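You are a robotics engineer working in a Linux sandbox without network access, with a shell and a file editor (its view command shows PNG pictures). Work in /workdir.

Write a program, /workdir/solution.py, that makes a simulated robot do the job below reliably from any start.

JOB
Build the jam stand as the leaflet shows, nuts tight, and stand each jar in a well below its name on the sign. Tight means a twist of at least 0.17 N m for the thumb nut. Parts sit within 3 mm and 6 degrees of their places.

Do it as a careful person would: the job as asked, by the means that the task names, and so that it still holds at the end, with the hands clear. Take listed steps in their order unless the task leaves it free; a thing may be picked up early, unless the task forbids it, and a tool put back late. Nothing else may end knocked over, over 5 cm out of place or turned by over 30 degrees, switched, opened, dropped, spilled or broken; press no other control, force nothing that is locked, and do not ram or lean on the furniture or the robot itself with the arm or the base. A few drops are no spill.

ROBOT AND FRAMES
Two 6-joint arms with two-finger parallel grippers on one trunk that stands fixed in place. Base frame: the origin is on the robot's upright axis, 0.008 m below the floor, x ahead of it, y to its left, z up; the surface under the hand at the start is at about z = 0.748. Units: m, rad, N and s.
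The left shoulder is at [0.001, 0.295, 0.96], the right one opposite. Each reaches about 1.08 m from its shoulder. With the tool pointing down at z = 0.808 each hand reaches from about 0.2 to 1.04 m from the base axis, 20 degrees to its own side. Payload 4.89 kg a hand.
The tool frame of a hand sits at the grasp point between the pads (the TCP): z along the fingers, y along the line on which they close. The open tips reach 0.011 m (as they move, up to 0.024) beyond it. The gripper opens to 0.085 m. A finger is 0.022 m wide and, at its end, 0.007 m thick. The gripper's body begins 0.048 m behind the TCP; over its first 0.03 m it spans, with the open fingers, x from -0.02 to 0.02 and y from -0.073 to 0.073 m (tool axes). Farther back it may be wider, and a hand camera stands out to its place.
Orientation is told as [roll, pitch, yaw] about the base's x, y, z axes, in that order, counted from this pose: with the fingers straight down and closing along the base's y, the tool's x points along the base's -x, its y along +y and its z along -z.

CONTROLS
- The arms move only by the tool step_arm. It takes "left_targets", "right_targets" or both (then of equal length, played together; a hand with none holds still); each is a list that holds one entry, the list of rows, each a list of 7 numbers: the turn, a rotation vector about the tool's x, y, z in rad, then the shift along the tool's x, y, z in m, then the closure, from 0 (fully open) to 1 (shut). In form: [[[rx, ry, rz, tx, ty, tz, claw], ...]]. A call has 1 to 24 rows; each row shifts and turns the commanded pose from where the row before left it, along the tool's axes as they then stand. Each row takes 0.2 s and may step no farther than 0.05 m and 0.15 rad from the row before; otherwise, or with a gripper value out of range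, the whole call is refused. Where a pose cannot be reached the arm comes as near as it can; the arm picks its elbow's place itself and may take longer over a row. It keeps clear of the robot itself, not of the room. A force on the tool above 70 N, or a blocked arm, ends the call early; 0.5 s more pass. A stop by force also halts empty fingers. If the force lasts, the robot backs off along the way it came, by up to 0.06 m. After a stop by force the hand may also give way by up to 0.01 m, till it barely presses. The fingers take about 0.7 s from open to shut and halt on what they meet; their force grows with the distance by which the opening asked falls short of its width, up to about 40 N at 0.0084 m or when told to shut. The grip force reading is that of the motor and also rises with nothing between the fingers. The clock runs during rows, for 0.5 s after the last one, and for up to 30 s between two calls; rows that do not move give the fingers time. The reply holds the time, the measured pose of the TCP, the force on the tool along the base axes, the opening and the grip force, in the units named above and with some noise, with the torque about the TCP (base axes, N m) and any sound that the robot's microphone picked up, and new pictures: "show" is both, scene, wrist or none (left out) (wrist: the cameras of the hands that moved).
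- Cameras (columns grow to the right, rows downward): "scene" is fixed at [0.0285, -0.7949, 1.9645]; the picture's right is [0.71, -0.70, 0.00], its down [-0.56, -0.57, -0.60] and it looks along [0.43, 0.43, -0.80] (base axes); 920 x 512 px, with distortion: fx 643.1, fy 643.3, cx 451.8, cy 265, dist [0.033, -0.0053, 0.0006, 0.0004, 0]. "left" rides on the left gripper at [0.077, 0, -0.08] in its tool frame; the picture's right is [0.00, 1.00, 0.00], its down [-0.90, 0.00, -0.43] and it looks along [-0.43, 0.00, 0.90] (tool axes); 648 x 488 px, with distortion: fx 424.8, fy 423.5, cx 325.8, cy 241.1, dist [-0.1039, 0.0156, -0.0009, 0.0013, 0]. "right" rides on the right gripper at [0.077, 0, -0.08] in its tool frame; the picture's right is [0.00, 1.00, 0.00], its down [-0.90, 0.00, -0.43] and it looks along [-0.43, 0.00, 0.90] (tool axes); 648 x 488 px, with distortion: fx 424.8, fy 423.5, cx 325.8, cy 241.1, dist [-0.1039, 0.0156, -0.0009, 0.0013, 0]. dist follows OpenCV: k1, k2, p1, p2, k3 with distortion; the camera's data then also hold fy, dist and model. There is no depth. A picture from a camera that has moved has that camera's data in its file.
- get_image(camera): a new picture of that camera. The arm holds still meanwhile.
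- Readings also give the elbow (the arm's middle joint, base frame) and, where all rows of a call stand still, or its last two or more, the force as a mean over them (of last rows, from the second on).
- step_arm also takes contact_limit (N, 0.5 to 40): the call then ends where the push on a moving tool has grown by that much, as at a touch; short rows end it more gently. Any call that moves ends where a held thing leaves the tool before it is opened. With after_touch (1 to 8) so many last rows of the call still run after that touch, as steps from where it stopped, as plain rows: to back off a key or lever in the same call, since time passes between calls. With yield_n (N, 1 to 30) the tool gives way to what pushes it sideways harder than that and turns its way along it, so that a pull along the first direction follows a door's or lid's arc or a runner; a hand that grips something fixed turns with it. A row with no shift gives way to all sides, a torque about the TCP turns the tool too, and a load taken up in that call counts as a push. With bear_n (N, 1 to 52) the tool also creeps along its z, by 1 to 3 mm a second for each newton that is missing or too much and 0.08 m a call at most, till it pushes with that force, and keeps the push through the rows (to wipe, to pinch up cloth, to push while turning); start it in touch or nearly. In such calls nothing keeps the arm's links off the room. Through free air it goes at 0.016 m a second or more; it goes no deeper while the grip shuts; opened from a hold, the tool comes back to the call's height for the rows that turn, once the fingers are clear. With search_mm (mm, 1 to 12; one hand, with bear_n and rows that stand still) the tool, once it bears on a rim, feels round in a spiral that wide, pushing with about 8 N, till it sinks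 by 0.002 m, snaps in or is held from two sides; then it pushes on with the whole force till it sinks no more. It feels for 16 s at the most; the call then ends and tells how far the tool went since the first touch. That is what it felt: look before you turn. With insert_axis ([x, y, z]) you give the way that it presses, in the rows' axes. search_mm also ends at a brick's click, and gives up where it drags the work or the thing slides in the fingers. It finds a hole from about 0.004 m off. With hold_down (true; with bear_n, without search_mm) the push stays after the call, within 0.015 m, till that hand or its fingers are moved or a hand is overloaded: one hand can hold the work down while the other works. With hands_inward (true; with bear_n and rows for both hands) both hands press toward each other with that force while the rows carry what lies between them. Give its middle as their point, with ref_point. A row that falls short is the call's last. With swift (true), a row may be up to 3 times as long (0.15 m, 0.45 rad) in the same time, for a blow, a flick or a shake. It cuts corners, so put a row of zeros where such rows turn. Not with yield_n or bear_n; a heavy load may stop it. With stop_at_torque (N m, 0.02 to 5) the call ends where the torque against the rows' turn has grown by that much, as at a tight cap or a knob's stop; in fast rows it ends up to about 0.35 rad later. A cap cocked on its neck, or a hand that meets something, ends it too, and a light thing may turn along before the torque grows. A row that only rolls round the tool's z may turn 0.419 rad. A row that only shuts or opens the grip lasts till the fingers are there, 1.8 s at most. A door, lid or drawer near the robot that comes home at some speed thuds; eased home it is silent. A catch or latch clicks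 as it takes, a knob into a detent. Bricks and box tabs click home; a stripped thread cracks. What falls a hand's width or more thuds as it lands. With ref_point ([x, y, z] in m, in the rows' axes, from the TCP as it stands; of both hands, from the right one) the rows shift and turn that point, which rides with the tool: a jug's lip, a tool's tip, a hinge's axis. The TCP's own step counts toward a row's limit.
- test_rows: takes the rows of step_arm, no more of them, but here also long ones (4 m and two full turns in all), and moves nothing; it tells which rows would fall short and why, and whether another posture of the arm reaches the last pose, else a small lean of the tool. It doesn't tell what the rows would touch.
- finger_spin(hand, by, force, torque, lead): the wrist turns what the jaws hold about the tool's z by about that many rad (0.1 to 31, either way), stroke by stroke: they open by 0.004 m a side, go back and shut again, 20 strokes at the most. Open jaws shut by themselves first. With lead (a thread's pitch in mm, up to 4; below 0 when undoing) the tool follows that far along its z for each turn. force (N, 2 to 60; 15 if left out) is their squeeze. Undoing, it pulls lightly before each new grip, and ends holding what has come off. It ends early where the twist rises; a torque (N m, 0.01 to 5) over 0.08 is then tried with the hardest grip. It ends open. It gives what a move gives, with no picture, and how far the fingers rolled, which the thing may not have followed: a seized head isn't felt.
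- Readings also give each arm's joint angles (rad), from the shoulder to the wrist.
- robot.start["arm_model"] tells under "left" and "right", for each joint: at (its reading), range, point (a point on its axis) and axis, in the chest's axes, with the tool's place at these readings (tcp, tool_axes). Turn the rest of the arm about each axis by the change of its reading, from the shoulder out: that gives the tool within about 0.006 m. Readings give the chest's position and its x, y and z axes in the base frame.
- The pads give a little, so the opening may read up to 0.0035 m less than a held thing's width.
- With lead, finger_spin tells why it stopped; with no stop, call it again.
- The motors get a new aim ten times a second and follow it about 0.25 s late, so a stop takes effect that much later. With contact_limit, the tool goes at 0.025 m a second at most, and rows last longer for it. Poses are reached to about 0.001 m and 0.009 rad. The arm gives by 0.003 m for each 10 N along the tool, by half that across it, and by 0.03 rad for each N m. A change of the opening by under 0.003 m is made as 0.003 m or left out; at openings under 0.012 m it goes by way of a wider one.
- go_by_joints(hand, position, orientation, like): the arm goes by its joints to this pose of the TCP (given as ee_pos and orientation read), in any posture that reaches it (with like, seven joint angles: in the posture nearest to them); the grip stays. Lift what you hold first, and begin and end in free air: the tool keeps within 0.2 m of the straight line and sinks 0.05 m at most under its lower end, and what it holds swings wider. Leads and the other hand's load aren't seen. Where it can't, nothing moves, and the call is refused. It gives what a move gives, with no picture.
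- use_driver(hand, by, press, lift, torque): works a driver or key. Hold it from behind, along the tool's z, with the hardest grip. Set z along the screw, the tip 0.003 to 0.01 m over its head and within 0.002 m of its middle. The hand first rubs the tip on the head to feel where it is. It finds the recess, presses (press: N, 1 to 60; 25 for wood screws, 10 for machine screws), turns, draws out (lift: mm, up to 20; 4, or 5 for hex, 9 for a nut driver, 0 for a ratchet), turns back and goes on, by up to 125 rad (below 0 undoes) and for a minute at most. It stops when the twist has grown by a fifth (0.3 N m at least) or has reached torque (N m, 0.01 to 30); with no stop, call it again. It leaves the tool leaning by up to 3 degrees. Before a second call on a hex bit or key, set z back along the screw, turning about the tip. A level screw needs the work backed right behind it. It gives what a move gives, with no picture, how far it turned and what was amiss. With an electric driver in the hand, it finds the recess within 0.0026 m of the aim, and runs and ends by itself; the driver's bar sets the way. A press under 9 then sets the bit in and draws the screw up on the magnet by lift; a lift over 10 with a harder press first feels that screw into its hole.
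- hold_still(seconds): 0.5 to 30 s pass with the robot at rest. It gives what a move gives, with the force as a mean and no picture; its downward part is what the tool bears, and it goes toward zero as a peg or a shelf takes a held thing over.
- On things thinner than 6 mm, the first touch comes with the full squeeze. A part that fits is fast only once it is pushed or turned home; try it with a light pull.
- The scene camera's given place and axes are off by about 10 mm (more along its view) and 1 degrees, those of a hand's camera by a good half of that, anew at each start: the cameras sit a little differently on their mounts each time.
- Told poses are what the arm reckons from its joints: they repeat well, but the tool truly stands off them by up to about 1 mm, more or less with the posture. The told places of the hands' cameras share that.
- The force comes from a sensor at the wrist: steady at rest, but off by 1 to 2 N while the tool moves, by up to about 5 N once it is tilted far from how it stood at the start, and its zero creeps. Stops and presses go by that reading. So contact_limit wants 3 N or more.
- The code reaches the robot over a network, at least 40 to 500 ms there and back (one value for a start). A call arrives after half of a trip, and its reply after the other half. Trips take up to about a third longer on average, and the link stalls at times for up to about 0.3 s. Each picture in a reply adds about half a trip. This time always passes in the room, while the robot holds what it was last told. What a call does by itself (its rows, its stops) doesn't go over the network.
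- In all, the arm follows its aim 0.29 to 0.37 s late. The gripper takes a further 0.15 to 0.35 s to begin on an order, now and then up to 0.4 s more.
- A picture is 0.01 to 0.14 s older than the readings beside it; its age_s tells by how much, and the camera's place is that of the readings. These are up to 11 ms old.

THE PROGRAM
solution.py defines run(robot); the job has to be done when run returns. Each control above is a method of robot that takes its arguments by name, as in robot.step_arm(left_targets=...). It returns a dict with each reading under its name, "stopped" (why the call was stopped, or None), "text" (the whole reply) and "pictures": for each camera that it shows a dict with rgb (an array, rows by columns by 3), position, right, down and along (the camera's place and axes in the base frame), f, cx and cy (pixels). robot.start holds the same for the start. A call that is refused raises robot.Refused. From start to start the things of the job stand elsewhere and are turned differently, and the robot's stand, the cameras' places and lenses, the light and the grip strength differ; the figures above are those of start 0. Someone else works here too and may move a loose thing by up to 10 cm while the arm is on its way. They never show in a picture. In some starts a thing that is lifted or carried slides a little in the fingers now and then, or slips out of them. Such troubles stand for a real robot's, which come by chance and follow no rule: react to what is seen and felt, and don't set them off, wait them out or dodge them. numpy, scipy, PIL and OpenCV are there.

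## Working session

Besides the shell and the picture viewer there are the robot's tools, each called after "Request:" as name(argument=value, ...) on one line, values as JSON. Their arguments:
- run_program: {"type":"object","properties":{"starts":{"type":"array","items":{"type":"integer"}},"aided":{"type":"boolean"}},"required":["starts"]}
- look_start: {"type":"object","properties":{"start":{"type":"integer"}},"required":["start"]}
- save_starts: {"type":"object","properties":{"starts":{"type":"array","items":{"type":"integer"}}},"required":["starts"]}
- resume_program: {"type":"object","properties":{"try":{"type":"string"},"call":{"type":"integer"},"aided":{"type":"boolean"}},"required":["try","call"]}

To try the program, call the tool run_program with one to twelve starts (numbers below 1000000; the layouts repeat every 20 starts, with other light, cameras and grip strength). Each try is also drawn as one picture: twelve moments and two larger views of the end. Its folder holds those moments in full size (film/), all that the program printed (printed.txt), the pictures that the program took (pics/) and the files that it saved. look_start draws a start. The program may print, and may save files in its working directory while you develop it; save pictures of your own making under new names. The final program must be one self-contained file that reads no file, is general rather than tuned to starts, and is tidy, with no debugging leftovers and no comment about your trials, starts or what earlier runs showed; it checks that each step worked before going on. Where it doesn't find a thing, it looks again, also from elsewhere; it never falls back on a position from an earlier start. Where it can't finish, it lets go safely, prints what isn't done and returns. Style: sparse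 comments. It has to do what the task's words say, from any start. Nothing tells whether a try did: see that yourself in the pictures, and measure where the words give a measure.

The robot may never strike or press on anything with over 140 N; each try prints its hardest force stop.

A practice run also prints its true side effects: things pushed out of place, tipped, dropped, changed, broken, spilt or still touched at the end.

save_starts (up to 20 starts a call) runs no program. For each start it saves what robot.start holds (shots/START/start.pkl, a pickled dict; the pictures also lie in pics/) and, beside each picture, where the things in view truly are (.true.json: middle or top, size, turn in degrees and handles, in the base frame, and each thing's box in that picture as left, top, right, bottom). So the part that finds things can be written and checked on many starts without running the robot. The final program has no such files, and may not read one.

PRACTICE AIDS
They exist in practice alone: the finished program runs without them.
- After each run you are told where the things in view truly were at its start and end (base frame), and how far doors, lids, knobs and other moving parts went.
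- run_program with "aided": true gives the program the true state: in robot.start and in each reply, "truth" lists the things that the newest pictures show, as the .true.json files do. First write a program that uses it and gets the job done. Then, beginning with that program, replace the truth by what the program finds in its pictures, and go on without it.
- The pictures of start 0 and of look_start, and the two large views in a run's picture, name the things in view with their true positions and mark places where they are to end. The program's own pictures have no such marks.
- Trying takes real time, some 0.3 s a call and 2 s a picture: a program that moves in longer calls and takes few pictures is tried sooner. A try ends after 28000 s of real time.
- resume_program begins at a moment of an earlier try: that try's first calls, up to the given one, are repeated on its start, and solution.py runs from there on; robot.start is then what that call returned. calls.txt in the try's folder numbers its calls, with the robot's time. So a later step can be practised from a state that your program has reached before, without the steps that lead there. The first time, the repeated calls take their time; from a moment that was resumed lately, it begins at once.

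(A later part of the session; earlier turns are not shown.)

```bash
cd /workdir && cat src/c_vision.py src/d_find.py
```

```text
# ---------------------------------------------------------------- pictures

COLOURS = dict(  # ranges of hue, saturation and value, with the table taken as white
    table=((-190, 190), (-1, 0.11), (0.55, 1.6)),
    walnut=((10, 30), (0.25, 0.82), (0.08, 0.76)),
    beech=((22, 38), (0.33, 0.76), (0.42, 1.50)),
    pine=((27, 78), (0.115, 0.46), (0.58, 1.50)),
    blue=((-135, -106), (0.28, 1.1), (0.08, 1.2)),
    brass=((33.5, 58), (0.5, 1.1), (0.20, 1.8)),
    strawberry=((-16, 8), (0.42, 1.1), (0.25, 1.6)),
    apricot=((18, 35), (0.60, 1.1), (0.70, 1.7)),
    gooseberry=((65, 105), (0.33, 1.1), (0.20, 1.4)),
    blackberry=((-104, -65), (0.26, 1.1), (0.08, 1.2)))


class Camera:
    """What is known of a hand camera: its told mount, how it truly sits on it, and its reading of the table."""

    def __init__(self, mount):
        self.mount, self.correction, self.white = mount, np.eye(4), np.full(3, 170.0)

    def balance(self, views):
        pixels = [view.smooth[::6, ::6][view.free[::6, ::6] > 0] for view in views]
        table = np.vstack([p[p[:, 2] >= np.percentile(p[:, 2], 75)] for p in pixels])
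        unclipped = table[table.max(1) <= max(248, np.percentile(table.max(1), 10))]
        self.white = np.median(unclipped / unclipped[:, 2:], 0) * np.percentile(table[:, 2], 68)


def told_pose(picture):
    axes = np.array([picture["right"], picture["down"], picture["along"]]).T
    return pose(picture["position"], Rotation.from_matrix(axes).as_matrix())


class View:
    """A hand camera's picture with the pose it was taken from."""

    def __init__(self, picture, camera, opening):
        self.camera, self.opening, self.tints = camera, opening, {}
        self.rgb = np.asarray(picture["rgb"])
        self.size = np.array(self.rgb.shape[1::-1])
        self.focal = np.array([picture["f"], picture.get("fy", picture["f"])])
        self.centre = np.array([picture["cx"], picture["cy"]])
        self.dist = np.asarray(picture.get("dist", np.zeros(5)), float)
        self.told = told_pose(picture)
        self.T = self.told @ camera.correction
        self.smooth = cv2.GaussianBlur(self.rgb.astype(np.float32), (0, 0), 0.6)
        self.free = self.mask_fingers()

    @property
    def eye(self):
        return self.T[:3, 3]

    def pixels(self, local):
        depth = np.maximum(local[..., 2], 1e-4)
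        x, y = np.clip(local[..., 0] / depth, -1.5, 1.5), np.clip(local[..., 1] / depth, -1.5, 1.5)
        k1, k2, p1, p2, k3 = self.dist
        r2 = x * x + y * y
        gain = 1 + r2 * (k1 + r2 * (k2 + r2 * k3))
        bent = np.stack([x * gain + 2 * p1 * x * y + p2 * (r2 + 2 * x * x),
                         y * gain + 2 * p2 * x * y + p1 * (r2 + 2 * y * y)], -1)
        return bent * self.focal + self.centre

    def project(self, points):
        return self.pixels(apply(inverse(self.T), points))

    def hsv(self):
        hsv = cv2.cvtColor(self.smooth / self.camera.white.astype(np.float32), cv2.COLOR_RGB2HSV)
        hsv[..., 0] = (hsv[..., 0] + 180) % 360 - 180
        return hsv

    def tint(self, colour):
        """How well each pixel matches a colour, from 0 to 255."""
        if colour not in self.tints:
            low, high = np.array(COLOURS[colour], np.float32).T
            hsv = self.hsv()
            inside = np.minimum(hsv - low, high - hsv) / np.float32([4, 0.08, 0.14])
            self.tints[colour] = (255 * np.clip(0.5 + inside.min(2), 0, 1)).astype(np.uint8)
        return self.tints[colour]

    def mask_fingers(self):
        """1 where the picture shows the room, 0 on the hand's own fingers and on the border."""
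        free = np.zeros(self.rgb.shape[:2], np.uint8)
        free[3:-3, 3:-3] = 1
        from_tool = inverse(self.camera.mount @ self.camera.correction)
        half, tip = self.opening / 2, tip_reach(self.opening) - 0.0015
        pieces = (((0, 0), (0.0075, 0), (0, 0.038), (0.0075, 0.038)),
                  ((0.007, 0.005), (0.015, 0.005), (0.004, 0.038), (0.018, 0.038)),
                  ((0, 0.038), (0.019, 0.036), (0.04, 0.044), (0.04, 0.07), (-0.4 * half, 0.07)))
        for side, piece in itertools.product((-1, 1), pieces):
            corners = [(x, side * (half + out), tip - back) for out, back in piece for x in (-0.0115, 0.0115)]
            outline = cv2.convexHull(self.pixels(apply(from_tool, corners)).round().astype(np.int32))
            cv2.fillConvexPoly(free, outline, 0)
        near = cv2.erode(free, np.ones((61, 61), np.uint8), borderValue=1) == 0
        near[:self.size[1] // 2] = False
        grey = (self.smooth.max(2) < 60) & (np.ptp(self.smooth, axis=2) < 12)
        free[near & (cv2.morphologyEx(grey.astype(np.uint8), cv2.MORPH_OPEN, np.ones((7, 7))) > 0)] = 0
        return cv2.erode(free, np.ones((7, 7), np.uint8))

    def mask_spheres(self, centres, radii):
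        local = apply(inverse(self.T), centres)
        for at, point, radius in zip(self.pixels(local), local, radii):
            if point[2] > 0.7 * norm(point[:2]):
                cv2.circle(self.free, at.round().astype(int), int(self.focal[0] * (radius + 0.003) / point[2]), 0, -1)


def sample(image, pixels, method=cv2.INTER_LINEAR):
    """The image's values at an array of pixel places; zero outside it."""
    flat = pixels.astype(np.float32).reshape(len(pixels), -1, 2)
    return cv2.remap(image, flat, None, method).reshape(pixels.shape[:-1] + image.shape[2:])


class Edges:
    """The points of a part's edges that one view shows, and the picture's contrast across each.
    By colour, only the outline counts, and only the step from the part's own colour to another."""

    STEP = 0.5

    def __init__(self, part, view, scene, reach, by_colour):
        self.part, self.view = part, view
        shape = part.shape
        eye = apply(inverse(part.T), view.eye)
        rims = shape.rims
        toward = eye - rims[:, :3]
        scale = view.focal[0] / (toward ** 2).sum(1)
        wide1 = (toward * rims[:, 6:9]).sum(1) * rims[:, 12] * scale
        wide2 = (toward * rims[:, 9:12]).sum(1) * rims[:, 13] * scale
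        outline = ((wide1 > 0) != (wide2 > 0)) & (rims[:, 14] == 0)
        keep = outline & (rims[:, 13] < 1) if by_colour else outline | (np.minimum(wide1, wide2) > 4)
        points, along, outline = rims[keep, :3], rims[keep, 3:6], outline[keep]
        outward = rims[keep, 6:9] + rims[keep, 9:12]
        self.index = np.flatnonzero(keep)
        for side in (-1, 1):
            out = side * unit(np.cross(UP, eye - shape.flanks[:, :3]))
            points = np.vstack([points, shape.flanks[:, :3] + shape.flanks[:, 3:] * out])
            along, outward = np.vstack([along, 0 * out + UP]), np.vstack([outward, out])
            outline = np.r_[outline, np.ones(len(out), bool)]
            self.index = np.r_[self.index, -1 - np.arange(len(out))]
        world = apply(part.T, points)
        at = view.project(world)
        keep = ((at > 4) & (at < view.size - 5)).all(1)
        if keep.any():
            keep &= sample(view.free, at, cv2.INTER_NEAREST) > 0
            keep &= ~shape.hides(eye, points, -0.0008 if shape.round else -0.0002)
            keep &= ~hidden(world + 0.004 * unit(view.eye - world), part, view, scene)
        self.count = int(keep.sum())
        if not self.count:
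            return
        self.index = self.index[keep]
        self.points, self.outline, self.at, world = points[keep], outline[keep], at[keep], world[keep]
        turn = part.T[:3, :3].T * 1e-4
        tangent = unit(view.project(world + along[keep] @ turn) - self.at)
        self.normal = tangent[:, ::-1] * (1, -1)
        lean = view.project(world + outward[keep] @ turn) - self.at
        self.normal *= np.where((lean * self.normal).sum(1) < 0, -1, 1)[:, None]
        self.slope = np.stack([((view.project(world + 1e-4 * axis) - self.at) * self.normal).sum(1) / 1e-4
                               for axis in np.eye(3)], 1)
        half = int(np.ceil(min(60, 3 + reach * np.median(norm(self.slope))) / self.STEP)) + 2
        offsets = np.arange(-half, half + 1) * self.STEP
        line = self.at[:, None] + offsets[:, None] * self.normal[:, None]
        image = view.tint(shape.colour) if by_colour else view.smooth
        profile = np.mean([sample(image, line + t * tangent[:, None]) for t in (-1.5, 0, 1.5)], 0)
        if by_colour:
            rise = np.maximum(-ndimage.gaussian_filter1d(profile, 4, axis=1, order=1)[:, 2:-2] / 12, 0.001)
        else:
            rise = norm(profile[:, 4:] - profile[:, :-4]) / np.sqrt(profile.mean((1, 2)) + 20)[:, None]
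        free = sample(view.free, line, cv2.INTER_NEAREST)
        self.contrast = rise * free[:, 4:] * free[:, :-4]
        self.offsets, self.line = offsets[2:-2], line[:, 2:-2]

    def shift(self):
        """How far each point has moved across its edge, in pixels, since the contrast was read."""
        return ((self.view.project(apply(self.part.T, self.points)) - self.at) * self.normal).sum(1)

    def match(self, spread):
        """For each point the way to the picture's edge, in pixels, and how clear that edge is (0 to 1)."""
        c, shift = self.contrast, self.shift()
        peak = (c[:, 1:-1] >= c[:, :-2]) & (c[:, 1:-1] > c[:, 2:]) & (c[:, :-2] > 0) & (c[:, 2:] > 0)
        clear = c[:, 1:-1] ** 2 / (c[:, 1:-1] ** 2 + 1.0) * peak
        near = np.exp(-0.5 * ((self.offsets[1:-1] - shift[:, None]) / spread) ** 2)
        i, k = np.arange(self.count), (clear * near).argmax(1)
        before, top, after = c[i, k], c[i, k + 1], c[i, k + 2]
        fine = 0.5 * (after - before) / np.maximum(2 * top - before - after, 1e-6)
        return self.offsets[k + 1] + np.clip(fine, -0.5, 0.5) * self.STEP - shift, clear[i, k]


def hidden(points, part, view, scene):
    """Which of a part's points the other parts hide from a view."""
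    result = np.zeros(len(points), bool)
    for other in scene:
        if other is not part and may_hide(other, part, view.eye):
            back = inverse(other.T)
            result |= other.shape.hides(apply(back, view.eye), apply(back, points), 0.0007)
    return result


def may_hide(other, part, eye):
    a, b = other.middle - eye, part.middle - eye
    if norm(a) - other.shape.radius > norm(b) + part.shape.radius:
        return False
    cones = sum(np.arcsin(min(1, p.shape.radius / norm(d))) for p, d in ((other, a), (part, b)))
    return np.arccos(np.clip(unit(a) @ unit(b), -1, 1)) < cones


class Freedom:
    """Parts or views that a fit may move as one, with the expected size of the move (mm, degrees).
    Without a frame, each member moves in its own."""

    def __init__(self, members, shift, turn, frame=None):
        self.members, self.frame = list(members), frame
        self.sigma = np.r_[np.broadcast_to(shift, 3) * MM, np.broadcast_to(turn, 3) * DEG]
        self.spent = np.zeros(6)

    def effect(self, edges):
        """Pixels by which the edge points move for one sigma of each of the six moves."""
        sign = (edges.part in self.members) - (edges.view in self.members)
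        if not sign:
            return None
        F = self.frame if self.frame is not None else edges.part.T if sign > 0 else edges.view.T
        lever = apply(edges.part.T, edges.points) - F[:3, 3]
        return sign * np.c_[edges.slope @ F[:3, :3], np.cross(lever, edges.slope) @ F[:3, :3]] * self.sigma

    def move(self, sigmas):
        self.spent += sigmas
        D = pose(*(sigmas * self.sigma).reshape(2, 3))
        for member in self.members:
            member.T = member.T @ D if self.frame is None else self.frame @ D @ inverse(self.frame) @ member.T


def read_edges(parts, views, scene, reach, by_colour=False):
    found = (Edges(part, view, scene, reach, by_colour) for part in parts for view in views)
    return [edges for edges in found if edges.count >= 4]


def fit(parts, views, freedoms, scene, rounds=(1.5, 0.5), by_colour=False):
    """Moves the freedoms till the parts' edges lie on those in the views. Rounds give the errors expected, in mm."""
    size = 6 * len(freedoms)
    for error in rounds:
        groups = read_edges(parts, views, scene, 2.5 * error * MM, by_colour)
        for share in (1, 0.6, 0.3):
            H, g = np.eye(size), -np.concatenate([f.spent for f in freedoms])
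            for edges in groups:
                spread = 1.0 + share * error * MM * np.median(norm(edges.slope))
                miss, clear = edges.match(spread)
                weight = clear / (1 + (miss / (0.5 * spread)) ** 2) ** 2 / spread
                effects = [(i, f.effect(edges)) for i, f in enumerate(freedoms)]
                effects = [(i, J) for i, J in effects if J is not None]
                if effects:
                    J = np.hstack([J for _, J in effects])
                    index = np.concatenate([np.arange(6 * i, 6 * i + 6) for i, _ in effects])
                    H[np.ix_(index, index)] += J.T @ (J * weight[:, None])
                    g[index] += J.T @ (weight * miss)
            for freedom, step in zip(freedoms, np.linalg.solve(H, g).reshape(-1, 6)):
                freedom.move(step)


def search(parts, views, freedom, scene, reach):
    """A wide search for the move of one freedom that lays most edge points on edges; reach in mm."""
    groups = read_edges(parts, views, scene, reach * MM)
    if not groups:
        return
    rng = np.random.default_rng(0)
    effects = [freedom.effect(edges) / Edges.STEP for edges in groups]
    J = np.vstack(effects) * Edges.STEP
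    moves = np.vstack([np.zeros(6), rng.normal(size=(1500, 6))])
    for blur in (3.0, 2.0, 1.5, 1.0, 0.7):
        score = -0.002 * len(J) * (moves ** 2).sum(1)
        for edges, effect in zip(groups, effects):
            table = ndimage.gaussian_filter1d(likelihood(edges), blur / Edges.STEP, axis=1, mode="constant")
            table = np.pad(table * np.hypot(1, blur / 1.5), ((0, 0), (1, 1)))
            index = np.clip((moves @ effect.T + table.shape[1] / 2).astype(int), 0, table.shape[1] - 1)
            score += table[np.arange(edges.count), index].sum(1)
        best = moves[np.argsort(-score)[:30]]
        scatter = np.linalg.cholesky(np.linalg.inv(J.T @ J / len(J) / (0.8 * blur) ** 2 + 3 * np.eye(6)))
        moves = np.vstack([best, np.repeat(best, 25, 0) + rng.normal(size=(750, 6)) @ scatter.T])
    freedom.move(best[0])


def likelihood(edges):
    return edges.contrast ** 2 / (edges.contrast ** 2 + 2.0)


def edge_hits(parts, views, scene):
    """For each edge point in sight, whether it lies on an edge in its view, and whether it is on the outline."""
    results = [np.zeros((2, 0), bool)]
    for edges in read_edges(parts, views, scene, 0):
        miss, clear = edges.match(1.5)
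        results.append([(np.abs(miss) < 1.5) & (clear > 0.25), edges.outline])
    return np.hstack(results)


def agreement(parts, views, scene):
    """The share of the parts' outline that lies on edges in the views."""
    hits, outline = edge_hits(parts, views, scene)
    return hits[outline].sum() / max(outline.sum(), 16)


# ---------------------------------------------------------------- finding parts

CELL = 0.003
WORKSPACE = np.array([(0.25, -0.9), (1.3, -0.9), (1.3, 0.95), (0.25, 0.95)])
LEVELS = dict(plinth=(10,), cheek=(45, 92, 128), rail=(23,), sign=(50, 78), shelf=(8,), nut=(10,))


def grid(area, z, cell=CELL):
    x, y = (np.arange(low, high, cell) for low, high in area.T)
    return np.stack(np.broadcast_arrays(x[:, None], y, z), -1)


def depth_in(region, points):
    """How far points lie inside a convex outline that runs anticlockwise."""
    inward = unit(np.roll(region, -1, 0) - region)[:, ::-1] * (-1, 1)
    return (points[..., :2] @ inward.T - (region * inward).sum(1)).min(-1)


def occupancy(views, images, points):
    """For each point the mean of the images, over the views that show it, and the number of those."""
    total, count = np.zeros((2,) + points.shape[:-1], np.float32)
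    for view, image in zip(views, images):
        at = view.project(points)
        seen = sample(view.free, at, cv2.INTER_NEAREST)
        total += seen * sample(image, at)
        count += seen
    return (total / 255 + 0.03) / (count + 0.1), count


def guesses(kind, views, region, floor):
    """The likeliest poses of a part that stands on a floor, from level cuts through its colour in the views."""
    shape, area = SHAPES[kind], np.array([region.min(0), region.max(0)])
    area = area + shape.radius * np.array([[-1], [1]])
    images = [view.tint(shape.colour) for view in views]
    levels = MM * np.array(LEVELS.get(kind, (43,)))
    cuts = [occupancy(views, images, grid(area, floor + z))[0] ** 2 for z in levels]
    half = CELL * np.ceil((shape.radius + 0.02) / CELL)
    patch = np.array([(-half, -half), (half + 1e-6, half + 1e-6)])
    steps = 1 if shape.round else 2 * int(np.pi * shape.radius / 0.006)
    yaws = np.linspace(-np.pi / 2, 1.5 * np.pi, steps, endpoint=False)
    if kind != "cheek":
        yaws = yaws[:(steps + 1) // 2]
    best, best_yaw = np.zeros((2,) + cuts[0].shape, np.float32)
    for yaw in yaws:
        score = 0
        for z, cut in zip(levels, cuts):
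            distance = Part(kind, yawed(yaw)).distance(grid(patch, z))
            inside, ring = distance < 0, (distance > 0.006) & (distance < 0.016)
            score += cv2.filter2D(cut, -1, inside / inside.sum() - 0.7 * ring / ring.sum()) / len(cuts)
        best_yaw[score > best] = yaw
        best = np.maximum(best, score)
    places = grid(area, floor)
    best[depth_in(region, places) < 0] = 0
    while best.max() > 0.08:
        index = np.unravel_index(best.argmax(), best.shape)
        T = pose(places[index]) @ yawed(best_yaw[index])
        yield Part(kind, T)
        best[(np.abs(apply(inverse(T), places)) < 0.008 + 0.2 * shape.high).all(-1)] = 0


def resting(parts, shift, rise, turn):
    """The freedom of parts that slide and turn on a level surface."""
    return Freedom(parts, (shift, shift, rise), (0, 0, turn), pose(parts[0].middle))


def colour_share(part, views, scene):
    """The share of the part's inside that shows its colour in the views, and how many whole views that rests on."""
    points, values = apply(part.T, part.shape.core), [np.zeros(1)]
    for view in views:
        at = view.project(points)
        seen = (sample(view.free, at, cv2.INTER_NEAREST) > 0) & ~hidden(points, part, view, scene)
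        values.append(sample(view.tint(part.shape.colour), at)[seen] / 255)
    values = np.concatenate(values)
    return values.mean(), len(values) / len(points)


def is_gone(part, views, scene):
    share, seen = colour_share(part, views, scene)
    return seen > 0.8 and share < 0.3 and agreement([part], views, scene) < 0.4


def evidence(part, views, scene):
    """How well the views bear out that the part is where it is thought to be, from 0 to 1."""
    return agreement([part], views, scene) * min(1, colour_share(part, views, scene)[0] / 0.7)


def coverage(part, views):
    points = apply(part.T, part.shape.core)
    return np.max([sample(view.free, view.project(points), cv2.INTER_NEAREST) for view in views], 0).mean()


def settle(part, views, scene, rise=2):
    """Lays a resting part, known to within a few mm, on its edges in the views, and returns the evidence for it."""
    start, results = part.T, []
    for by_colour in (False, True):
        part.T = start
        if by_colour:
            fit([part], views, [resting([part], 8, rise, 4)], scene, (8, 4, 2), by_colour)
        search([part], views, resting([part], 3, rise, 1.5), scene, 10)
        fit([part], views, [resting([part], 3, rise, 2)], scene)
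        results.append((evidence(part, views, scene), part.T))
        if results[-1][0] > 0.8:
            break
    score, part.T = max(results, key=lambda result: result[0])
    return score


def overlap(a, b):
    return max((p.distance(apply(q.T, q.shape.core)) < 0).mean() for p, q in ((a, b), (b, a)))


def find(kind, number, views, scene, region, floor):
    """Up to so many parts of a kind that are not yet in the scene."""
    found, fair = [], []

    def vacant(part):
        return len(found) < number and all(overlap(part, other) < 0.1 for other in scene + found)

    for part in itertools.islice(guesses(kind, views, region, floor), 30):
        if vacant(part):
            score = settle(part, views, scene + found) * min(1, coverage(part, views) / 0.7)
            note('  find', kind, part.middle, round(score, 2))
            if score > 0.5 and vacant(part):
                (found if score > 0.7 else fair).append(part)
    for part in sorted(fair, key=lambda part: -evidence(part, views, scene + found)):
        if vacant(part):
            found.append(part)
    return found


def table_outline(views, floor):
    places = grid(WORKSPACE[::2], floor, 0.01)
    bare = occupancy(views, [view.tint("table") for view in views], places)[0] > 0.7
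    labels = ndimage.label(ndimage.binary_opening(bare, iterations=2))[0]
    sizes = np.bincount(labels.ravel())
    large = (labels > 0) & (sizes[labels] > 0.1 * sizes[1:].max())
    points = places[large][:, :2].astype(np.float32)
    front_corners = sorted(cv2.boxPoints(cv2.minAreaRect(points)), key=lambda corner: corner[0])[:2]
    return cv2.convexHull(np.vstack([points, front_corners]))[:, 0].astype(float)


def calibrate(parts, views, rounds, error=3, by_colour=False, wobble=0):
    """Fits the parts' places together with the way the cameras sit on their mounts."""
    cameras = {view.camera: view for view in views}
    mounts = [Freedom([view for view in views if view.camera is camera], (5, 5, 10), 0.7) for camera in cameras]
    places = [resting([part], error, error, error / 2) for part in parts]
    wobbles = [Freedom([view], 0.4, 0.05) for view in views if wobble]
    fit(parts, views, mounts + places + wobbles, parts, rounds, by_colour)
    for camera, view in cameras.items():
        camera.correction = inverse(view.told) @ view.T


def clutter_points(views, scene, region, floor):
    """Points in whatever else stands on the table: columns that no view shows as plain and empty."""
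    images = []
    for view in views:
        hsv = view.hsv()
        busy = cv2.morphologyEx(hsv[..., 2], cv2.MORPH_GRADIENT, np.ones((5, 5))) > 0.17
        marked = ((busy | (hsv[..., 1] > 0.28)) & (view.free > 0)).astype(np.uint8)
        images.append(255 * cv2.morphologyEx(marked, cv2.MORPH_CLOSE, np.ones((45, 45))))
    area = np.array([region.min(0), region.max(0) + (0.1, 0)])
    places = np.array([grid(area, floor + z, 0.015) for z in np.arange(0, 0.27, 0.02)])
    share, count = occupancy(views, images, places)
    filled = (share > 0.88) & (count > 0)
    filled[0] &= np.min([part.distance(places[1]) for part in scene], 0) > 0.035
    filled[0] = ndimage.binary_opening(filled[0] & (depth_in(region, places[0]) > -0.2), np.ones((4, 4)))
    return np.vstack([places[np.logical_and.accumulate(filled)], np.zeros(3)])


def face_colours(part, views, scene, points, outward):
    """The median colour of each of some points on a face, over the views that look onto it; NaN if none does."""
    points, outward = apply(part.T, np.asarray(points) * MM), part.T[:3, :3] @ outward
    colours = [np.full(points.shape, np.nan)]
    for view in views:
        at = view.project(points)
        seen = (unit(view.eye - points) @ outward > 0.3) & (sample(view.free, at, cv2.INTER_NEAREST) > 0)
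        seen &= ~hidden(points, part, view, scene)
        colours.append(np.where(seen[:, None], sample(view.smooth, at) / view.camera.white, np.nan))
    return np.ma.median(np.ma.masked_invalid(colours), 0).filled(np.nan)


def shows_label(plinth, views, scene):
    """Whether the plinth's front carries the pale label; None if that side was not seen."""
    across = np.linspace(-140, 140, 57)
    points = [(-100, y, z) for z in (6, 10, 14) for y in across]
    blue = face_colours(plinth, views, scene, points, (-1, 0, 0))[:, 2].reshape(3, -1)
    middle, ends = (b[~np.isnan(b)] for b in (blue[:, abs(across) < 55], blue[:, abs(across) > 80]))
    if min(len(middle), len(ends)) < 10:
        return None
    note('  label', np.percentile(middle, 75) / np.percentile(ends, 75))
    return np.percentile(middle, 75) > 1.22 * np.percentile(ends, 75)


def read_sign(sign, views, scene):
    """The jams in the order of the wells, from the colours of their name plates; None if they don't show."""
    points = [(x + dx, 4, z) for x in WELLS for dx in np.linspace(-22, 22, 9) for z in np.linspace(50, 76, 8)]
    rgb = np.nan_to_num(face_colours(sign, views, scene, points, (0, 1, 0))).astype(np.float32)
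    hue, saturation, _ = cv2.split(cv2.cvtColor(rgb.reshape(4, -1, 3), cv2.COLOR_RGB2HSV))
    votes = {jam: ((abs(wrap((hue - np.mean(COLOURS[jam][0])) * DEG)) < 17 * DEG) & (saturation > 0.25)).mean(1)
             for jam in JAMS}
    order = max(itertools.permutations(JAMS), key=lambda jams: sum(votes[jam][i] for i, jam in enumerate(jams)))
    note('  sign', order, np.array([votes[j] for j in order]).round(2).tolist())
    return order if sum(votes[jam][i] > 0.12 for i, jam in enumerate(order)) >= 3 else None
```

```bash
cd /workdir && cat src/dd_fallen.py src/e_arm.py
```

```text
# ---------------------------------------------------------------- finding a part that may lie any way up

VOXEL = 0.004


def outlines(part, to_pixels):
    """The convex pieces of a part, each as a polygon in some picture, with the height of its top."""
    for corners in part.shape.hulls:
        corners = apply(part.T, corners)
        yield cv2.convexHull(to_pixels(corners).round().astype(np.int32)), corners[:, 2].max()


def surplus(view, colour, scene):
    """Per pixel, from 0 to 255, how much of the colour it shows beyond what the known parts account for."""
    tint = view.tint(colour).astype(np.float32)
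    expected = np.zeros_like(tint)
    for part in scene:
        mask = np.zeros_like(view.free)
        for polygon, _ in outlines(part, view.project):
            cv2.fillConvexPoly(mask, polygon, 1)
        level = min(255, 40 + 1.5 * cv2.mean(tint, mask & view.free)[0])
        expected = np.maximum(expected, cv2.dilate(mask, np.ones((7, 7))) * np.float32(level))
    return np.clip(np.where(expected > 0, 128 + tint - expected, tint), 0, 255)


class Volume:
    """The space over the table near a point; positive where the views show an unknown thing of a part's colour."""

    def __init__(self, kind, views, room, near, reach):
        area = np.clip(near[:2] + reach * np.array([[-1], [1]]), room.table.min(0) - 0.1, room.table.max(0) + 0.1)
        self.kind, self.shape, self.origin = kind, SHAPES[kind], np.r_[area[0], room.floor]
        images, layers = [surplus(view, self.shape.colour, room.scene) for view in views], []
        ground = grid(area, room.floor, VOXEL)
        self.open = (depth_in(room.table, ground) > 0) & (room.clutter.query(ground + 0.06 * UP)[0] > 0.015)
        for places in (ground + z * UP for z in np.arange(0, 0.18, VOXEL)):
            share, count = occupancy(views, images, places)
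            taken = gaps_to(room.parts, places, 0, far=0.001) < -0.002
            count *= depth_in(room.table, ground) > -0.005
            layers.append(np.where(taken, -0.3, (share - 0.5) * count / (count + 1.5)))
        self.values = np.stack(layers, -1)

    def at(self, points):
        cells = np.moveaxis((points - self.origin) / VOXEL, -1, 0)
        return ndimage.map_coordinates(self.values, cells, order=1, cval=-0.4)

    def peaks(self):
        """The places where the part is likeliest to be, best first."""
        size = self.shape.radius / VOXEL
        values = ndimage.gaussian_filter(self.values, (1.2, 1.2, 0.8))
        tops, best = values.argmax(-1), values.max(-1) * self.open
        mass = ndimage.gaussian_filter(np.maximum(best, 0) ** 3, 0.4 * size) * np.maximum(best - 0.02, 0)
        while mass.max() > 0:
            index = np.unravel_index(mass.argmax(), mass.shape)
            yield self.origin + VOXEL * np.r_[index, tops[index]]
            cv2.circle(mass, (int(index[1]), int(index[0])), int(max(size, 10)), 0, -1)

    def guesses(self, peak):
        """Poses, any way up and all different, that lay the part on the volume round a peak; best first."""
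        shape, rng, n = self.shape, np.random.default_rng(0), 20000
        body = shape.coloured[:80] - shape.middle

        def rate(turns, middles):
            R = turns.as_matrix()
            level = abs(R[:, 2]).max(1) ** 30
            return self.at(body @ R.swapaxes(1, 2) + middles[:, None]).mean(1) + 0.02 * level

        askew = Rotation.from_rotvec(rng.normal(0, 0.4, (n, 3)) * rng.integers(2, size=(n, 1)))
        turns = Rotation.from_rotvec(rng.uniform(-np.pi, np.pi, (n, 1)) * UP) * askew
        turns *= Rotation.create_group("O")[rng.integers(24, size=n)]
        middles = peak + rng.normal(0, 0.008, (n, 3)) - turns.apply(rng.choice(body, n))
        scores = rate(turns, middles)
        kept = np.argsort(-scores)[:500]
        turns, middles, scores = turns[kept], middles[kept], scores[kept]
        for step in np.geomspace(0.008, 0.001, 70):
            moves = rng.normal(0, step, (500, 6)) * rng.integers(2, size=(500, 6))
            new_turns, new_middles = turns * Rotation.from_rotvec(moves[:, 3:] / levers(shape)), middles + moves[:, :3]
            new_scores = rate(new_turns, new_middles)
            better = new_scores > scores
            turns = Rotation.from_quat(np.where(better[:, None], new_turns.as_quat(), turns.as_quat()))
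            middles[better], scores[better] = new_middles[better], new_scores[better]
        R = turns.as_matrix()
        while scores.max() > -1:
            i = scores.argmax()
            yield Part(self.kind, pose(middles[i], R[i]) @ pose(-shape.middle), strayed=True)
            along, _, up = (R * R[i]).sum(1).T
            along = 1 if shape.round else along if self.kind == "cheek" else abs(along)
            scores[(up > 0.93) & (along > 0.98) & (norm(middles - middles[i]) < 0.012)] = -1


def levers(shape):
    """How far the shape reaches from each of its axes."""
    return norm((shape.high - shape.middle) * (1 - np.eye(3)))


def tumbling(part, shift):
    """The freedom of a part whose every point may be off by so many mm."""
    return Freedom([part], shift, shift * MM / levers(part.shape) / DEG, part.T @ pose(part.shape.middle))


def level_out(part, views, scene):
    """Makes a part that is all but level exactly so."""
    up = part.T[2, :3]
    axis = up * (abs(up) == abs(up).max())
    if part.shape.round and not axis[2]:
        axis = up * (1, 1, 0)
    turn = swing(unit(axis), up)
    if norm(turn * levers(part.shape)) < 0.002:
        part.T = part.T @ pose(part.shape.middle, turn) @ pose(-part.shape.middle)
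        search([part], views, resting([part], 1.5, 1, 0.3), scene, 5)
        fit([part], views, [resting([part], 2, 2, 1)], scene)


def find_fallen(kind, views, room, near):
    """The part of a kind, not yet in the room's scene, that lies near a point; or None."""
    volume, scene = Volume(kind, views, room, near, 2 * SHAPES[kind].radius + 0.02), room.scene
    best, most = None, 0
    for part in itertools.islice(volume.guesses(next(volume.peaks(), near)), 40):
        for shift in (4, 2):
            search([part], views, tumbling(part, shift), scene, 3 * shift)
            fit([part], views, [tumbling(part, 4)], scene)
        hits = edge_hits([part], views, scene)[0]
        support = (hits - 0.5).sum() * min(1, colour_share(part, views, scene)[0] / 0.7)
        if support > most and all(overlap(part, other) < 0.25 for other in room.parts):
            best, most = part, support
            note("  fallen", kind, part.middle.round(3).tolist(), part.T[2, :3], "%.0f %.2f" % (support, evidence(part, views, scene)))
    if best is None or evidence(best, views, scene) < 0.55:
        return None
    level_out(best, views, scene)
    if kind == "sign":
        if sum(view.eye - best.middle for view in views) @ best.T[:3, 1] < 0:
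            best.T = best.T @ HALF_TURN
        if not read_sign(best, views, scene):
            best.T = best.T @ HALF_TURN
    return best


# ---------------------------------------------------------------- moving an arm

class Trouble(Exception):
    """A step did not go as planned; it may be tried again."""


class Lost(Trouble):
    """A part is no longer where it was known to be."""

    def __init__(self, part, message):
        super().__init__(f"the {part.kind} {message}")
        self.part = part


class Stuck(Exception):
    """The job cannot go on."""


class Arm:
    def __init__(self, robot, hand):
        self.robot, self.hand, self.side, self.reply = robot, hand, SIDE[hand], robot.start
        self.camera = Camera(inverse(self.T) @ told_pose(robot.start["pictures"][hand]))
        self.home = pose((0.45, self.side * 0.6, 1.1)) @ TOOL_DOWN
        self.aim, self.claw = self.T, 0.0
        self.load = self.grip = None

    def read(self, name):
        return np.array(self.reply[f"{self.hand}_{name}"], float)

    @property
    def T(self):
        return pose(self.read("ee_pos"), Rotation.from_euler("xyz", self.read("orientation")).as_matrix()) @ TOOL_DOWN

    @property
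    def opening(self):
        return float(self.read("opening"))

    @property
    def wrench(self):
        return np.r_[self.read("contact_force"), self.read("moment")]

    def accept(self, reply, aim=None):
        """Takes in a reply's readings, and notices when the load has gone."""
        self.reply = reply
        self.aim = self.T if aim is None or reply["stopped"] else aim
        if self.load:
            self.load.T = self.T @ inverse(self.grip)
            if self.opening < span(self.load, self.grip) - 0.0048:
                part, self.load = self.load, None
                raise Lost(part, "slipped out of the fingers")
        return reply["stopped"]

    def play(self, poses, rest=1, **options):
        """Runs one row for each pose; returns why the arm was stopped, if it was."""
        poses = [self.aim, *poses]
        poses += poses[-1:] * rest
        for first in range(0, len(poses) - 1, 24):
            batch = poses[first:first + 25]
            steps = [inverse(A) @ B for A, B in zip(batch, batch[1:])]
            rows = [np.r_[turn_of(step), step[:3, 3], self.claw].round(7).tolist() for step in steps]
            if self.accept(self.robot.step_arm(**{f"{self.hand}_targets": [rows]}, **options), batch[-1]):
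                break
        return self.reply["stopped"]

    def fly(self, poses, **options):
        """Plays poses that end in free air, where the commanded pose cannot lie far from the measured one."""
        stopped = self.play(poses, **options)
        lag = inverse(self.T) @ self.aim
        self.aim = self.T @ pose(np.clip(lag[:3, 3], -0.0008, 0.0008), np.clip(turn_of(lag), -0.007, 0.007))
        return stopped

    def line(self, A, B, step=0.04):
        """Poses from A to B, one a row, that set off and arrive gently."""
        rough = between(self.hand, A, B, (0, 0.1))
        turn = 10 * norm(turn_of(inverse(rough[0]) @ rough[1]))
        count = int(np.ceil(max(norm(B[:3, 3] - A[:3, 3]) / step, turn / 0.125, 0.1)))
        shares = np.cumsum(np.r_[0.4, np.ones(count - 1), 0.45, 0.15]) / count if count > 1 else (1,)
        return [within_reach(self.hand, T) for T in between(self.hand, A, B, shares)]

    def slide(self, T, step=0.02, **options):
        return self.fly(self.line(self.aim, T, step), **options)

    def feel(self, T, limit=4, step=0.004):
        """Goes slowly in a straight line and stops at a touch."""
        return self.slide(T, step, contact_limit=limit)

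    def nudge(self, *shifts):
        """Makes small shifts with a pause after each, and returns the force and moment at rest."""
        self.play([shifted(self.aim, shift) for shift in np.cumsum(shifts, 0).repeat(2, 0)], rest=3)
        return self.wrench

    def align(self, T, tolerance):
        """Goes to a pose with an exact heading: the wrist stops a little differently after each swing."""
        self.slide(T)
        for attempt in range(10):
            miss = turn_of(T @ inverse(self.T))[2]
            if abs(miss) < tolerance + 0.0002 * attempt:
                break
            swings = (0.4 * miss + (-1) ** attempt * (0.015 + 0.0023 * attempt), 0.4 * miss)
            self.play([pose(self.aim[:3, 3], (yawed(angle) @ self.aim)[:3, :3]) for angle in swings])

    def set_fingers(self, opening):
        self.claw = float(np.clip(1 - opening / OPEN, 0, 1))
        self.play([], rest=2)

    def spin(self, by, torque):
        """Turns a nut, stroke by stroke; returns why that ended early, if it did."""
        reply = self.robot.finger_spin(hand=self.hand, by=by, force=15, torque=torque, lead=PITCH if by > 0 else -PITCH)
        stopped = self.accept(reply)
        self.claw = float(np.clip(1 - self.opening / OPEN, 0, 1))
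        return stopped or ""

    def look(self):
        picture = self.robot.get_image(camera=self.hand)["pictures"][self.hand]
        return View(picture, self.camera, self.opening)

    def spheres(self):
        return Posture(self.hand, self.T).spheres(self.opening)

    def swept(self, poses, slack):
        """The spheres of arm and load at each pose; the load's grow by a share of their distance from the fingers."""
        centres, radii = Posture(self.hand, poses).spheres(self.opening)
        if self.load:
            points = apply(inverse(self.grip), self.load.shape.rims[::2, :3])
            centres = np.concatenate([centres, [apply(T, points) for T in poses]], 1)
            radii = np.r_[radii, slack * (0.04 + norm(points))]
        return centres, radii
```

```bash
cd /workdir && cat src/f_room.py; cat dev/hooks.py build.py
```

```text
# ---------------------------------------------------------------- the room: what is where, and ways through it

KIT = dict(plinth=1, shelf=2, strawberry=2, gooseberry=2, blackberry=2, cheek=2, sign=1, rail=1, apricot=2, nut=4)
RACKED = ("cheek", "sign", "rail")
SQUARE = np.array([(-1, -1), (1, -1), (1, 1), (-1, 1)])
SIZES = np.array([0.005, 0.013, 0.023, 0.05])       # classes of the spheres' radii


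class Room:
    def __init__(self, robot):
        self.arms = [Arm(robot, hand) for hand in HANDS]
        self.floor, self.table = 0.745, WORKSPACE
        self.stand, self.loose, self.racks = {}, [], []
        self.clutter, self.sweeps = KDTree(np.zeros((1, 3))), 0

    @property
    def parts(self):
        return [*self.stand.values(), *self.loose]

    @property
    def scene(self):
        return self.parts + self.racks

    @property
    def plinth(self):
        return self.stand["plinth"]

    @property
    def frame(self):
        return [part for part in self.stand.values() if not part.shape.round]

    def nearer_arm(self, point):
        """The arm on the point's side; the other one is taken out of its way."""
        arm = self.arms[int(point[1] < 0)]
        self.park(self.other(arm))
        return arm

    def other(self, arm):
        return self.arms[arm is self.arms[0]]

    def gaps(self, centres, radii, without=None):
        """For each pose the least gap from its spheres to the parts or the table, and to anything else."""
        known = gaps_to([part for part in self.scene if part is not without], centres, radii)
        height = centres[..., 2] - radii - self.floor
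        known = np.minimum(known, height + 0.005 * ((radii < 0.005) & (height > 0)))
        unknown = self.clutter.query(centres, distance_upper_bound=0.12)[0] - radii - 0.01
        return known.min(-1), np.minimum(unknown.min(-1), 0.06)

    def gap_to_other(self, arm, centres, radii):
        others, sizes = self.other(arm).spheres()
        large = sizes > 0.006
        return np.min([(norm(centres - c) - radii - r).min(-1) for c, r in zip(others[large], sizes[large])], 0)

    def clearance(self, arm, poses, slack):
        """The least gap that the arm and its load keep on a way, and by how much they close in on the clutter."""
        centres, radii = arm.swept(poses, slack)
        known, unknown = self.gaps(centres, radii, arm.load)
        crowding = min(unknown[0], unknown[-1], 0.024) - unknown.min()
        return min(known.min(), self.gap_to_other(arm, centres, radii).min()), crowding

    def route(self, arm, goal):
        """The poses of the lowest clear way to a goal: up, across and down. None if there is no way."""
        start, best, best_gap = arm.aim, None, -np.inf
        for height in np.arange(min(start[2, 3], goal[2, 3]), max(self.floor + 0.5, start[2, 3] + 0.01), 0.025):
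            A, B = (shifted(T, max(0, height - T[2, 3]) * UP) for T in (start, goal))
            across = [within_reach(arm.hand, A), *arm.line(A, B)]
            known, crowding = self.clearance(arm, across, 0.15)
            gap = min(known, 0.028 - crowding / 3)
            if known > 0.005 and gap > best_gap + 0.001:
                best, best_gap = arm.line(start, A) + across[1:] + arm.line(B, goal), gap
            if best_gap > 0.025:
                break
        return best

    def relief(self, without):
        """For each size of sphere a map of the height that it has to keep above."""
        heights = np.full(grid(WORKSPACE[::2], 0, VOXEL).shape[:2], self.floor + 0.009, np.float32)
        for part in self.scene:
            for polygon, top in outlines(part, lambda points: (points[:, 1::-1] - WORKSPACE[0, ::-1]) / VOXEL):
                if part is not without:
                    heights = np.maximum(heights, cv2.fillConvexPoly(0 * heights, polygon, top + 0.02))
        widths = 2 * np.ceil((SIZES + 0.01) / VOXEL).astype(int) + 1
        return np.array([cv2.dilate(heights, cv2.getStructuringElement(cv2.MORPH_ELLIPSE, (w, w))) for w in widths])

    def low_route(self, arm, goal):
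        """The poses of a slow way that keeps a load low over the table, round things rather than over them,
        and off the table's edge. None if there is no such way."""
        start, relief, rng = arm.aim, self.relief(arm.load), np.random.default_rng(0)
        shares = np.r_[0, np.linspace(0, 1, 1 + len(arm.line(start, goal, 0.014))), 1]
        straight = np.array(between(arm.hand, start, goal, shares))
        places, (centres, radii) = straight[:, :3, 3], arm.swept(straight, 0.06)
        waves = np.sin(np.pi * np.outer(shares, (1, 2, 3))) / (1, 2, 3) * (0.05 + norm(places[-1] - places[0]))
        hang = places[:, None, 2] - centres[..., 2] + radii
        tracks = []
        for size in np.linspace(0, 0.35, 500):
            detour = waves @ rng.normal(0, size, (3, 2))
            cells = np.rint((centres[..., :2] + detour[:, None] - WORKSPACE[0]) / VOXEL).astype(int)
            x, y = np.moveaxis(np.clip(cells, 0, np.subtract(relief.shape[1:], 1)), -1, 0)
            z = np.maximum((relief[np.digitize(radii, SIZES[:-1]), x, y] + hang).max(1), places[:, 2] * (shares % 1 == 0))
            z = ndimage.grey_closing(ndimage.maximum_filter1d(z, 3), 5)
            track = np.vstack([places[0], np.c_[places[:, :2] + detour, z][1:-1], places[-1]])
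            risk = 0.02 + track[:, 2] - hang.max(1) - self.floor + 2 * np.maximum(0.08 - depth_in(self.table, track), 0)
            tracks.append((norm(np.diff(track, axis=0)) @ (risk[1:] + risk[:-1]), track))
        for _, track in sorted(tracks, key=lambda entry: entry[0])[:120:4]:
            corners = [within_reach(arm.hand, pose(place, T[:3, :3])) for place, T in zip(track, straight)]
            known, crowding = self.clearance(arm, corners[1:-1], 0.06)
            if known > 0.008 and crowding < 0.008:
                return [T for A, B in zip(corners, corners[1:]) for T in between(
                    arm.hand, A, B, np.linspace(0, 1, 2 + int(norm(B[:3, 3] - A[:3, 3]) / 0.021))[1:])]
        return None

    def travel(self, arm, goal):
        if norm(arm.T - goal).max() < 0.02 and norm(arm.T[:3, 3] - goal[:3, 3]) < 0.005:
            return
        poses = (arm.load and self.low_route(arm, goal)) or self.route(arm, goal)
        if poses is None:
            raise Trouble(f"there is no clear way for the {arm.hand} arm")
        if arm.fly(poses) or norm(arm.T[:3, 3] - poses[-1][:3, 3]) > 0.015:
            note(arm.reply["text"][-500:])
            raise Trouble(f"the {arm.hand} arm was stopped on its way")

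    def park(self, arm):
        self.travel(arm, arm.home)

    def look(self, arm):
        view = arm.look()
        view.mask_spheres(*self.other(arm).spheres())
        return view

    def observe(self, arm, target, heading, slant, distance, unlike=()):
        """A picture of a target from a clear place near the one wished for, or None."""
        options = np.array(list(itertools.product(heading + DEG * np.arange(-90, 91, 15),
                                                  np.clip(slant + DEG * np.array([-12, 0, 12, 24]), 0, 68 * DEG),
                                                  distance * np.array([1, 1.2, 1.45]))))
        poses = np.array([viewpoint(target, d, h, s) for h, s, d in options])
        posture = Posture(arm.hand, poses)
        spheres = posture.spheres(OPEN)
        known, unknown = self.gaps(*spheres)
        cost = (((options - (heading, slant, distance)) / (25 * DEG, 15 * DEG, 0.08)) ** 2).sum(1)
        cost += 300 * np.maximum(0.04 - unknown, 0)
        sight = unit((poses @ CAMERA_MOUNT)[:, :3, 3] - target)
        for view in unlike:
            cost += 40 * np.maximum(sight @ unit(view.eye - target) - 0.8, 0)
        ray = target + sight[:, None] * np.linspace(0.1, distance, 6)[:, None]
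        cost += 10 * (self.gap_to_other(arm, ray, 0.02) < 0)
        cost[~posture.possible | (posture.stretch > 0.806) | (known < 0.04) | (self.gap_to_other(arm, *spheres) < 0.06)] = np.inf
        for index in np.argsort(cost)[:4]:
            if np.isfinite(cost[index]) and self.route(arm, poses[index]):
                self.travel(arm, poses[index])
                if arm.claw:
                    arm.set_fingers(OPEN)
                return self.look(arm)
        return None

    def look_round(self, arm, wishes):
        views = []
        for wish in wishes:
            views += filter(None, [self.observe(arm, *wish, unlike=views)])
        return views

    def sweep(self, slant=0.0):
        """Pictures that cover the whole table."""
        views = []
        for arm in self.arms:
            self.park(self.other(arm))
            arm.set_fingers(OPEN)
            s = arm.side
            for x, y, heading, lean in ((0.66, 0.05, 0, 14), (0.87, 0.05, -20, 28), (0.87, 0.28, 0, 28),
                                        (0.87, 0.5, 20, 28), (0.66, 0.3, 0, 14), (0.66, 0.52, 0, 14)):
                goal = viewpoint((x, s * y, self.floor), 0.52, s * heading * DEG, lean * DEG + slant)
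                self.travel(arm, within_reach(arm.hand, goal))
                views.append(arm.look())
        return views

    def survey(self):
        """Finds the plinth, calibrates the cameras on it, then finds the other parts."""
        views = self.sweep()
        for arm in self.arms:
            arm.camera.balance([view for view in views if view.camera is arm.camera])
        self.table = table_outline(views, self.floor)
        plinth = next(guesses("plinth", views, self.table, self.floor), None)
        if plinth is None:
            raise Trouble("the plinth is not to be seen")
        self.clutter = KDTree(clutter_points(views, [plinth], self.table, self.floor))
        for arm in self.arms[::-1]:
            s, facing = arm.side, yaw_of(plinth.T)
            target = apply(plinth.T, (-0.02, s * 0.1, 0.01))
            for heading, slant in ((-115, 25), (-60, 42), (0, 42), (50, 22)):
                views += self.look_round(arm, [(target, facing + s * heading * DEG, slant * DEG, 0.36)])
            self.park(arm)
        parts = [plinth]
        calibrate(parts, views, (16, 8, 4, 2), 15, by_colour=True)
        for _ in range(2):
            for arm in self.arms:
                own = [view for view in views if view.camera is arm.camera]
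                search(parts, own, Freedom(own, 4, (0.4, 0.4, 0.3)), parts, 18)
            calibrate(parts, views, (2, 1))
        for view in views:
            view.free = view.mask_fingers()
        if evidence(plinth, views, parts) < 0.5:
            raise Trouble("the plinth could not be measured")
        for kind, number in list(KIT.items())[1:]:
            parts += find(kind, number, views, parts, self.table, plinth.T[2, 3] + 0.003 * (kind in RACKED))
        calibrate(parts, views, (2, 1, 0.5))
        calibrate(parts, views, (0.7, 0.3), wobble=1)
        self.stand, self.loose, self.floor = dict(plinth=plinth), parts[1:], plinth.T[2, 3]
        self.clutter = KDTree(clutter_points(views, parts, self.table, self.floor))
        note("survey", [(p.kind, p.T[:3, 3].round(4).tolist(), round(evidence(p, views, parts), 2)) for p in parts])

    def look_over(self, point, distance):
        """Pictures of a place from above and from three sides."""
        arm = self.nearer_arm(point)
        return self.look_round(arm, [(point, -arm.side * heading * DEG, slant * DEG, distance)
                                     for heading, slant in ((20, 8), (100, 38), (10, 42), (-70, 35))])

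    def recover(self, kind, views, near, reach):
        """Takes a close look wherever the views hint at a missing part, till it is found."""
        for peak in itertools.islice(Volume(kind, views, self, near, reach).peaks(), 3):
            close = self.look_over(peak, 0.19 + 1.5 * SHAPES[kind].radius)
            part = find_fallen(kind, close or views, self, peak)
            note(dump("close", Part(kind, pose(peak)), close, self, part))
            if part:
                self.loose.append(part)
                return

    def find_missing(self, kind):
        """Searches the whole table again, from other angles, if a part of the kind is not accounted for."""
        missing = KIT[kind] - sum(part.kind == kind for part in self.parts)
        if missing:
            self.sweeps += 1
            views = self.sweep((0, -12, 12)[self.sweeps % 3] * DEG)
            for _ in range(missing):
                self.recover(kind, views, self.plinth.middle, 1.0)

    def move_stand(self, T):
        change = T @ inverse(self.plinth.T)
        for part in self.stand.values():
            part.T = change @ part.T

    def follow_stand(self, views):
        """Lays the stand, as far as it is built, on the views; finds it anew if it has been moved."""
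        stand, base, results = list(self.stand.values()), self.plinth.T, []
        elsewhere = itertools.islice(guesses("plinth", views, base[:2, 3] + 0.13 * SQUARE, self.floor), 3)
        for guess in itertools.chain([self.plinth], elsewhere):
            if results:
                self.move_stand(guess.T if guess.T[:3, 0] @ base[:3, 0] > 0 else guess.T @ HALF_TURN)
                fit(self.frame, views, [resting(stand, 12, 0, 5)], self.scene, (12, 6, 3), by_colour=True)
            search(self.frame, views, resting(stand, 2, 0, 0.7), self.scene, 10)
            fit(self.frame, views, [resting(stand, 1, 0, 0.3)], self.scene)
            results.append((agreement(self.frame, views, self.scene) - 0.1 * bool(results), self.plinth.T))
            note("  stand", (self.plinth.T - base)[:2, 3] / MM, results[-1][0])
            if results[-1][0] > 0.72:
                break
        score, T = max(results, key=lambda result: result[0])
        self.move_stand(T if score > 0.55 else base)
        if score <= 0.55:
            raise Trouble("the stand is not where it was")

    def seated(self, part, place, views):
        """Whether the views show the part in its place on the stand."""
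        part.T = place
        stand, scene = [*self.stand.values(), part], [*self.scene, part]
        freedoms = [resting([part], 0.4, 0.2, 0.15), resting(stand, 1, 0, 0.3)]
        fit(self.frame + [part], views, freedoms + [Freedom([view], 0.5, 0.05) for view in views], scene, (2, 1, 0.4))
        note("  placed", (inverse(place) @ part.T)[:3, 3] / MM, "ev %.2f %.2f" % (agreement([part], views, scene), evidence(part, views, scene)))
        note(show("placed", views, self.frame + [part], scene))
        return agreement([part], views, scene) > 0.55


# ================= development hooks
import pickle, base64, zlib, traceback, time as _time, re as _re
np.set_printoptions(suppress=True, linewidth=250, precision=2)
_log = []
_calls = [0]
def note(*a):
    if a == (None,): return
    with open("log.txt", "a") as f: print(*[round(float(x), 4) if isinstance(x, (float, np.floating)) else x for x in a], file=f)
def keep(name, data):
    pickle.dump(data, open(name + ".pkl", "wb"))
def pack(views):
    return [dict(vars(v), smooth=None, tints={}, camera=vars(v.camera)) for v in views]
def sounds(reply):
    return " | ".join(l for l in reply["text"].splitlines() if not _re.match(r"(time|left_|right_|chest|left joints|right joints)", l))
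def show(name, views, parts, scene):
    ims = []
    for view in views:
        im = cv2.resize(view.rgb[:, :, ::-1], None, fx=1, fy=1); sc = 1
        cs, _ = cv2.findContours(cv2.resize(view.free, None, fx=sc, fy=sc), cv2.RETR_LIST, cv2.CHAIN_APPROX_NONE); cv2.drawContours(im, cs, -1, (255, 255, 0), 1)
        for e in read_edges(parts, [view], scene, 0):
            miss, clear = e.match(1.5)
            for p, m, c in zip(e.at, miss, clear):
                cv2.circle(im, tuple(((p + 0.5) * sc * 16 - 8).round().astype(int).tolist()), 13, (0, 255, 0) if abs(m) < 1 and c > 0.25 else (255, 0, 255), -1, cv2.LINE_AA, 4)
        ims.append(im[::-1, ::-1])
    cv2.imwrite("v%04d_%s.jpg" % (_calls[0], name), np.hstack(ims))
def dump(name, part, views, room, found=None):
    keep("%s_%d" % (name, _calls[0]), (part.kind, part.T, pack(views), [(p.kind, p.T) for p in room.scene if p is not part], room.floor, room.table, room.clutter.data.astype("f2")))
    if found: note("  found", _calls[0], found.kind, found.middle.round(3).tolist(), found.T[2, :3], "%.2f" % evidence(found, views, room.scene))
class _Stop(BaseException): pass
def checkpoint(job, name):
    r = job.room
    if name in r.stand: return
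    ser = lambda p: (p.kind, p.T, p.strayed)
    state = dict(calls=_calls[0], table=r.table, floor=r.floor, clutter=r.clutter.data.astype("f2"), stand={k: ser(p) for k, p in r.stand.items()}, loose=[ser(p) for p in r.loose],
                 racks=[ser(p) for p in r.racks], jams=job.jams, arms=[(vars(a.camera), (a.claw, a.aim), {k: v for k, v in a.reply.items() if k not in ("pictures", "arm_model", "truth")}) for a in r.arms])
    keep("state_" + name.replace(" ", "_"), state)
    if name == STOP_AT: raise _Stop()
    return "-- %s call %d cpu %.0f" % (name, _calls[0], _time.process_time())
class _Robot:
    def __init__(self, robot): self._r = robot; self.start = robot.start; self.Refused = robot.Refused
    def __getattr__(self, name):
        f = getattr(self._r, name)
        def call(**kw):
            _calls[0] += 1
            r = f(**kw)
            if name != "get_image":
                h = kw.get("hand") or ("left" if "left_targets" in kw else "right")
                with open("trace.txt", "a") as t:
                    print(_calls[0], name, h, r.get("time"), {k: (len(v[0]) if "targets" in k else v) for k, v in kw.items()}, *[r.get(h + "_" + k) for k in ("ee_pos", "orientation", "contact_force", "moment", "opening")], sounds(r), file=t)
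            return r
        return call
_run = run
def run(robot):
    robot = _Robot(robot)
    if STATE:
        state = pickle.loads(zlib.decompress(base64.b64decode(STATE)))
        _calls[0] = state["calls"]
        fake = dict(position=np.zeros(3), right=np.eye(3)[0], down=np.eye(3)[1], along=np.eye(3)[2])
        robot.start = dict(state["arms"][0][2], pictures=dict(left=fake, right=fake))
        def prepare(job):
            r = job.room
            r.table, r.floor, r.clutter, job.jams = state["table"], state["floor"], KDTree(state["clutter"].astype(float)), state["jams"]
            r.stand = {k: Part(*p) for k, p in state["stand"].items()}; r.loose = [Part(*p) for p in state["loose"]]; r.racks = [Part(*p) for p in state["racks"]]
            for a, (cam, claw, reply) in zip(r.arms, state["arms"]): vars(a.camera).update(cam); a.claw, a.aim = claw; a.reply = reply
        Job.prepare = prepare
    try:
        _run(robot)
    except _Stop: pass
    except Exception:
        note(traceback.format_exc()); print(traceback.format_exc()[-300:])
# build.py [final] [stop=<step name>] [state=<file>] [extra=<file>]
import sys,glob,re,base64,zlib,pickle,ast
src=''.join(open(f).read() for f in sorted(glob.glob('/workdir/src/*.py')))
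o=dict(a.split('=') for a in sys.argv[1:] if '=' in a)
if 'final' in sys.argv:
    L=src.split('\n'); drop=set()
    for n in ast.walk(ast.parse(src)):
        if isinstance(n,ast.Expr) and isinstance(n.value,ast.Call) and getattr(n.value.func,'id','')=='note': drop|=set(range(n.lineno-1,n.end_lineno))
    src='\n'.join(l for i,l in enumerate(L) if i not in drop)
else:
    st=base64.b64encode(zlib.compress(open(o['state'],'rb').read())).decode() if 'state' in o else ''
    if st: print('resume at call',pickle.load(open(o['state'],'rb'))['calls'])
    src+=open('/workdir/dev/hooks.py').read()+'\nSTOP_AT=%r\nSTATE=%r\n'%(o.get('stop','').replace('_',' '),st)
    if 'extra' in o: src+=open(o['extra']).read()
compile(src,'solution.py','exec'); open('/workdir/solution.py','w').write(src); print(src.count('\n'),'lines')
```

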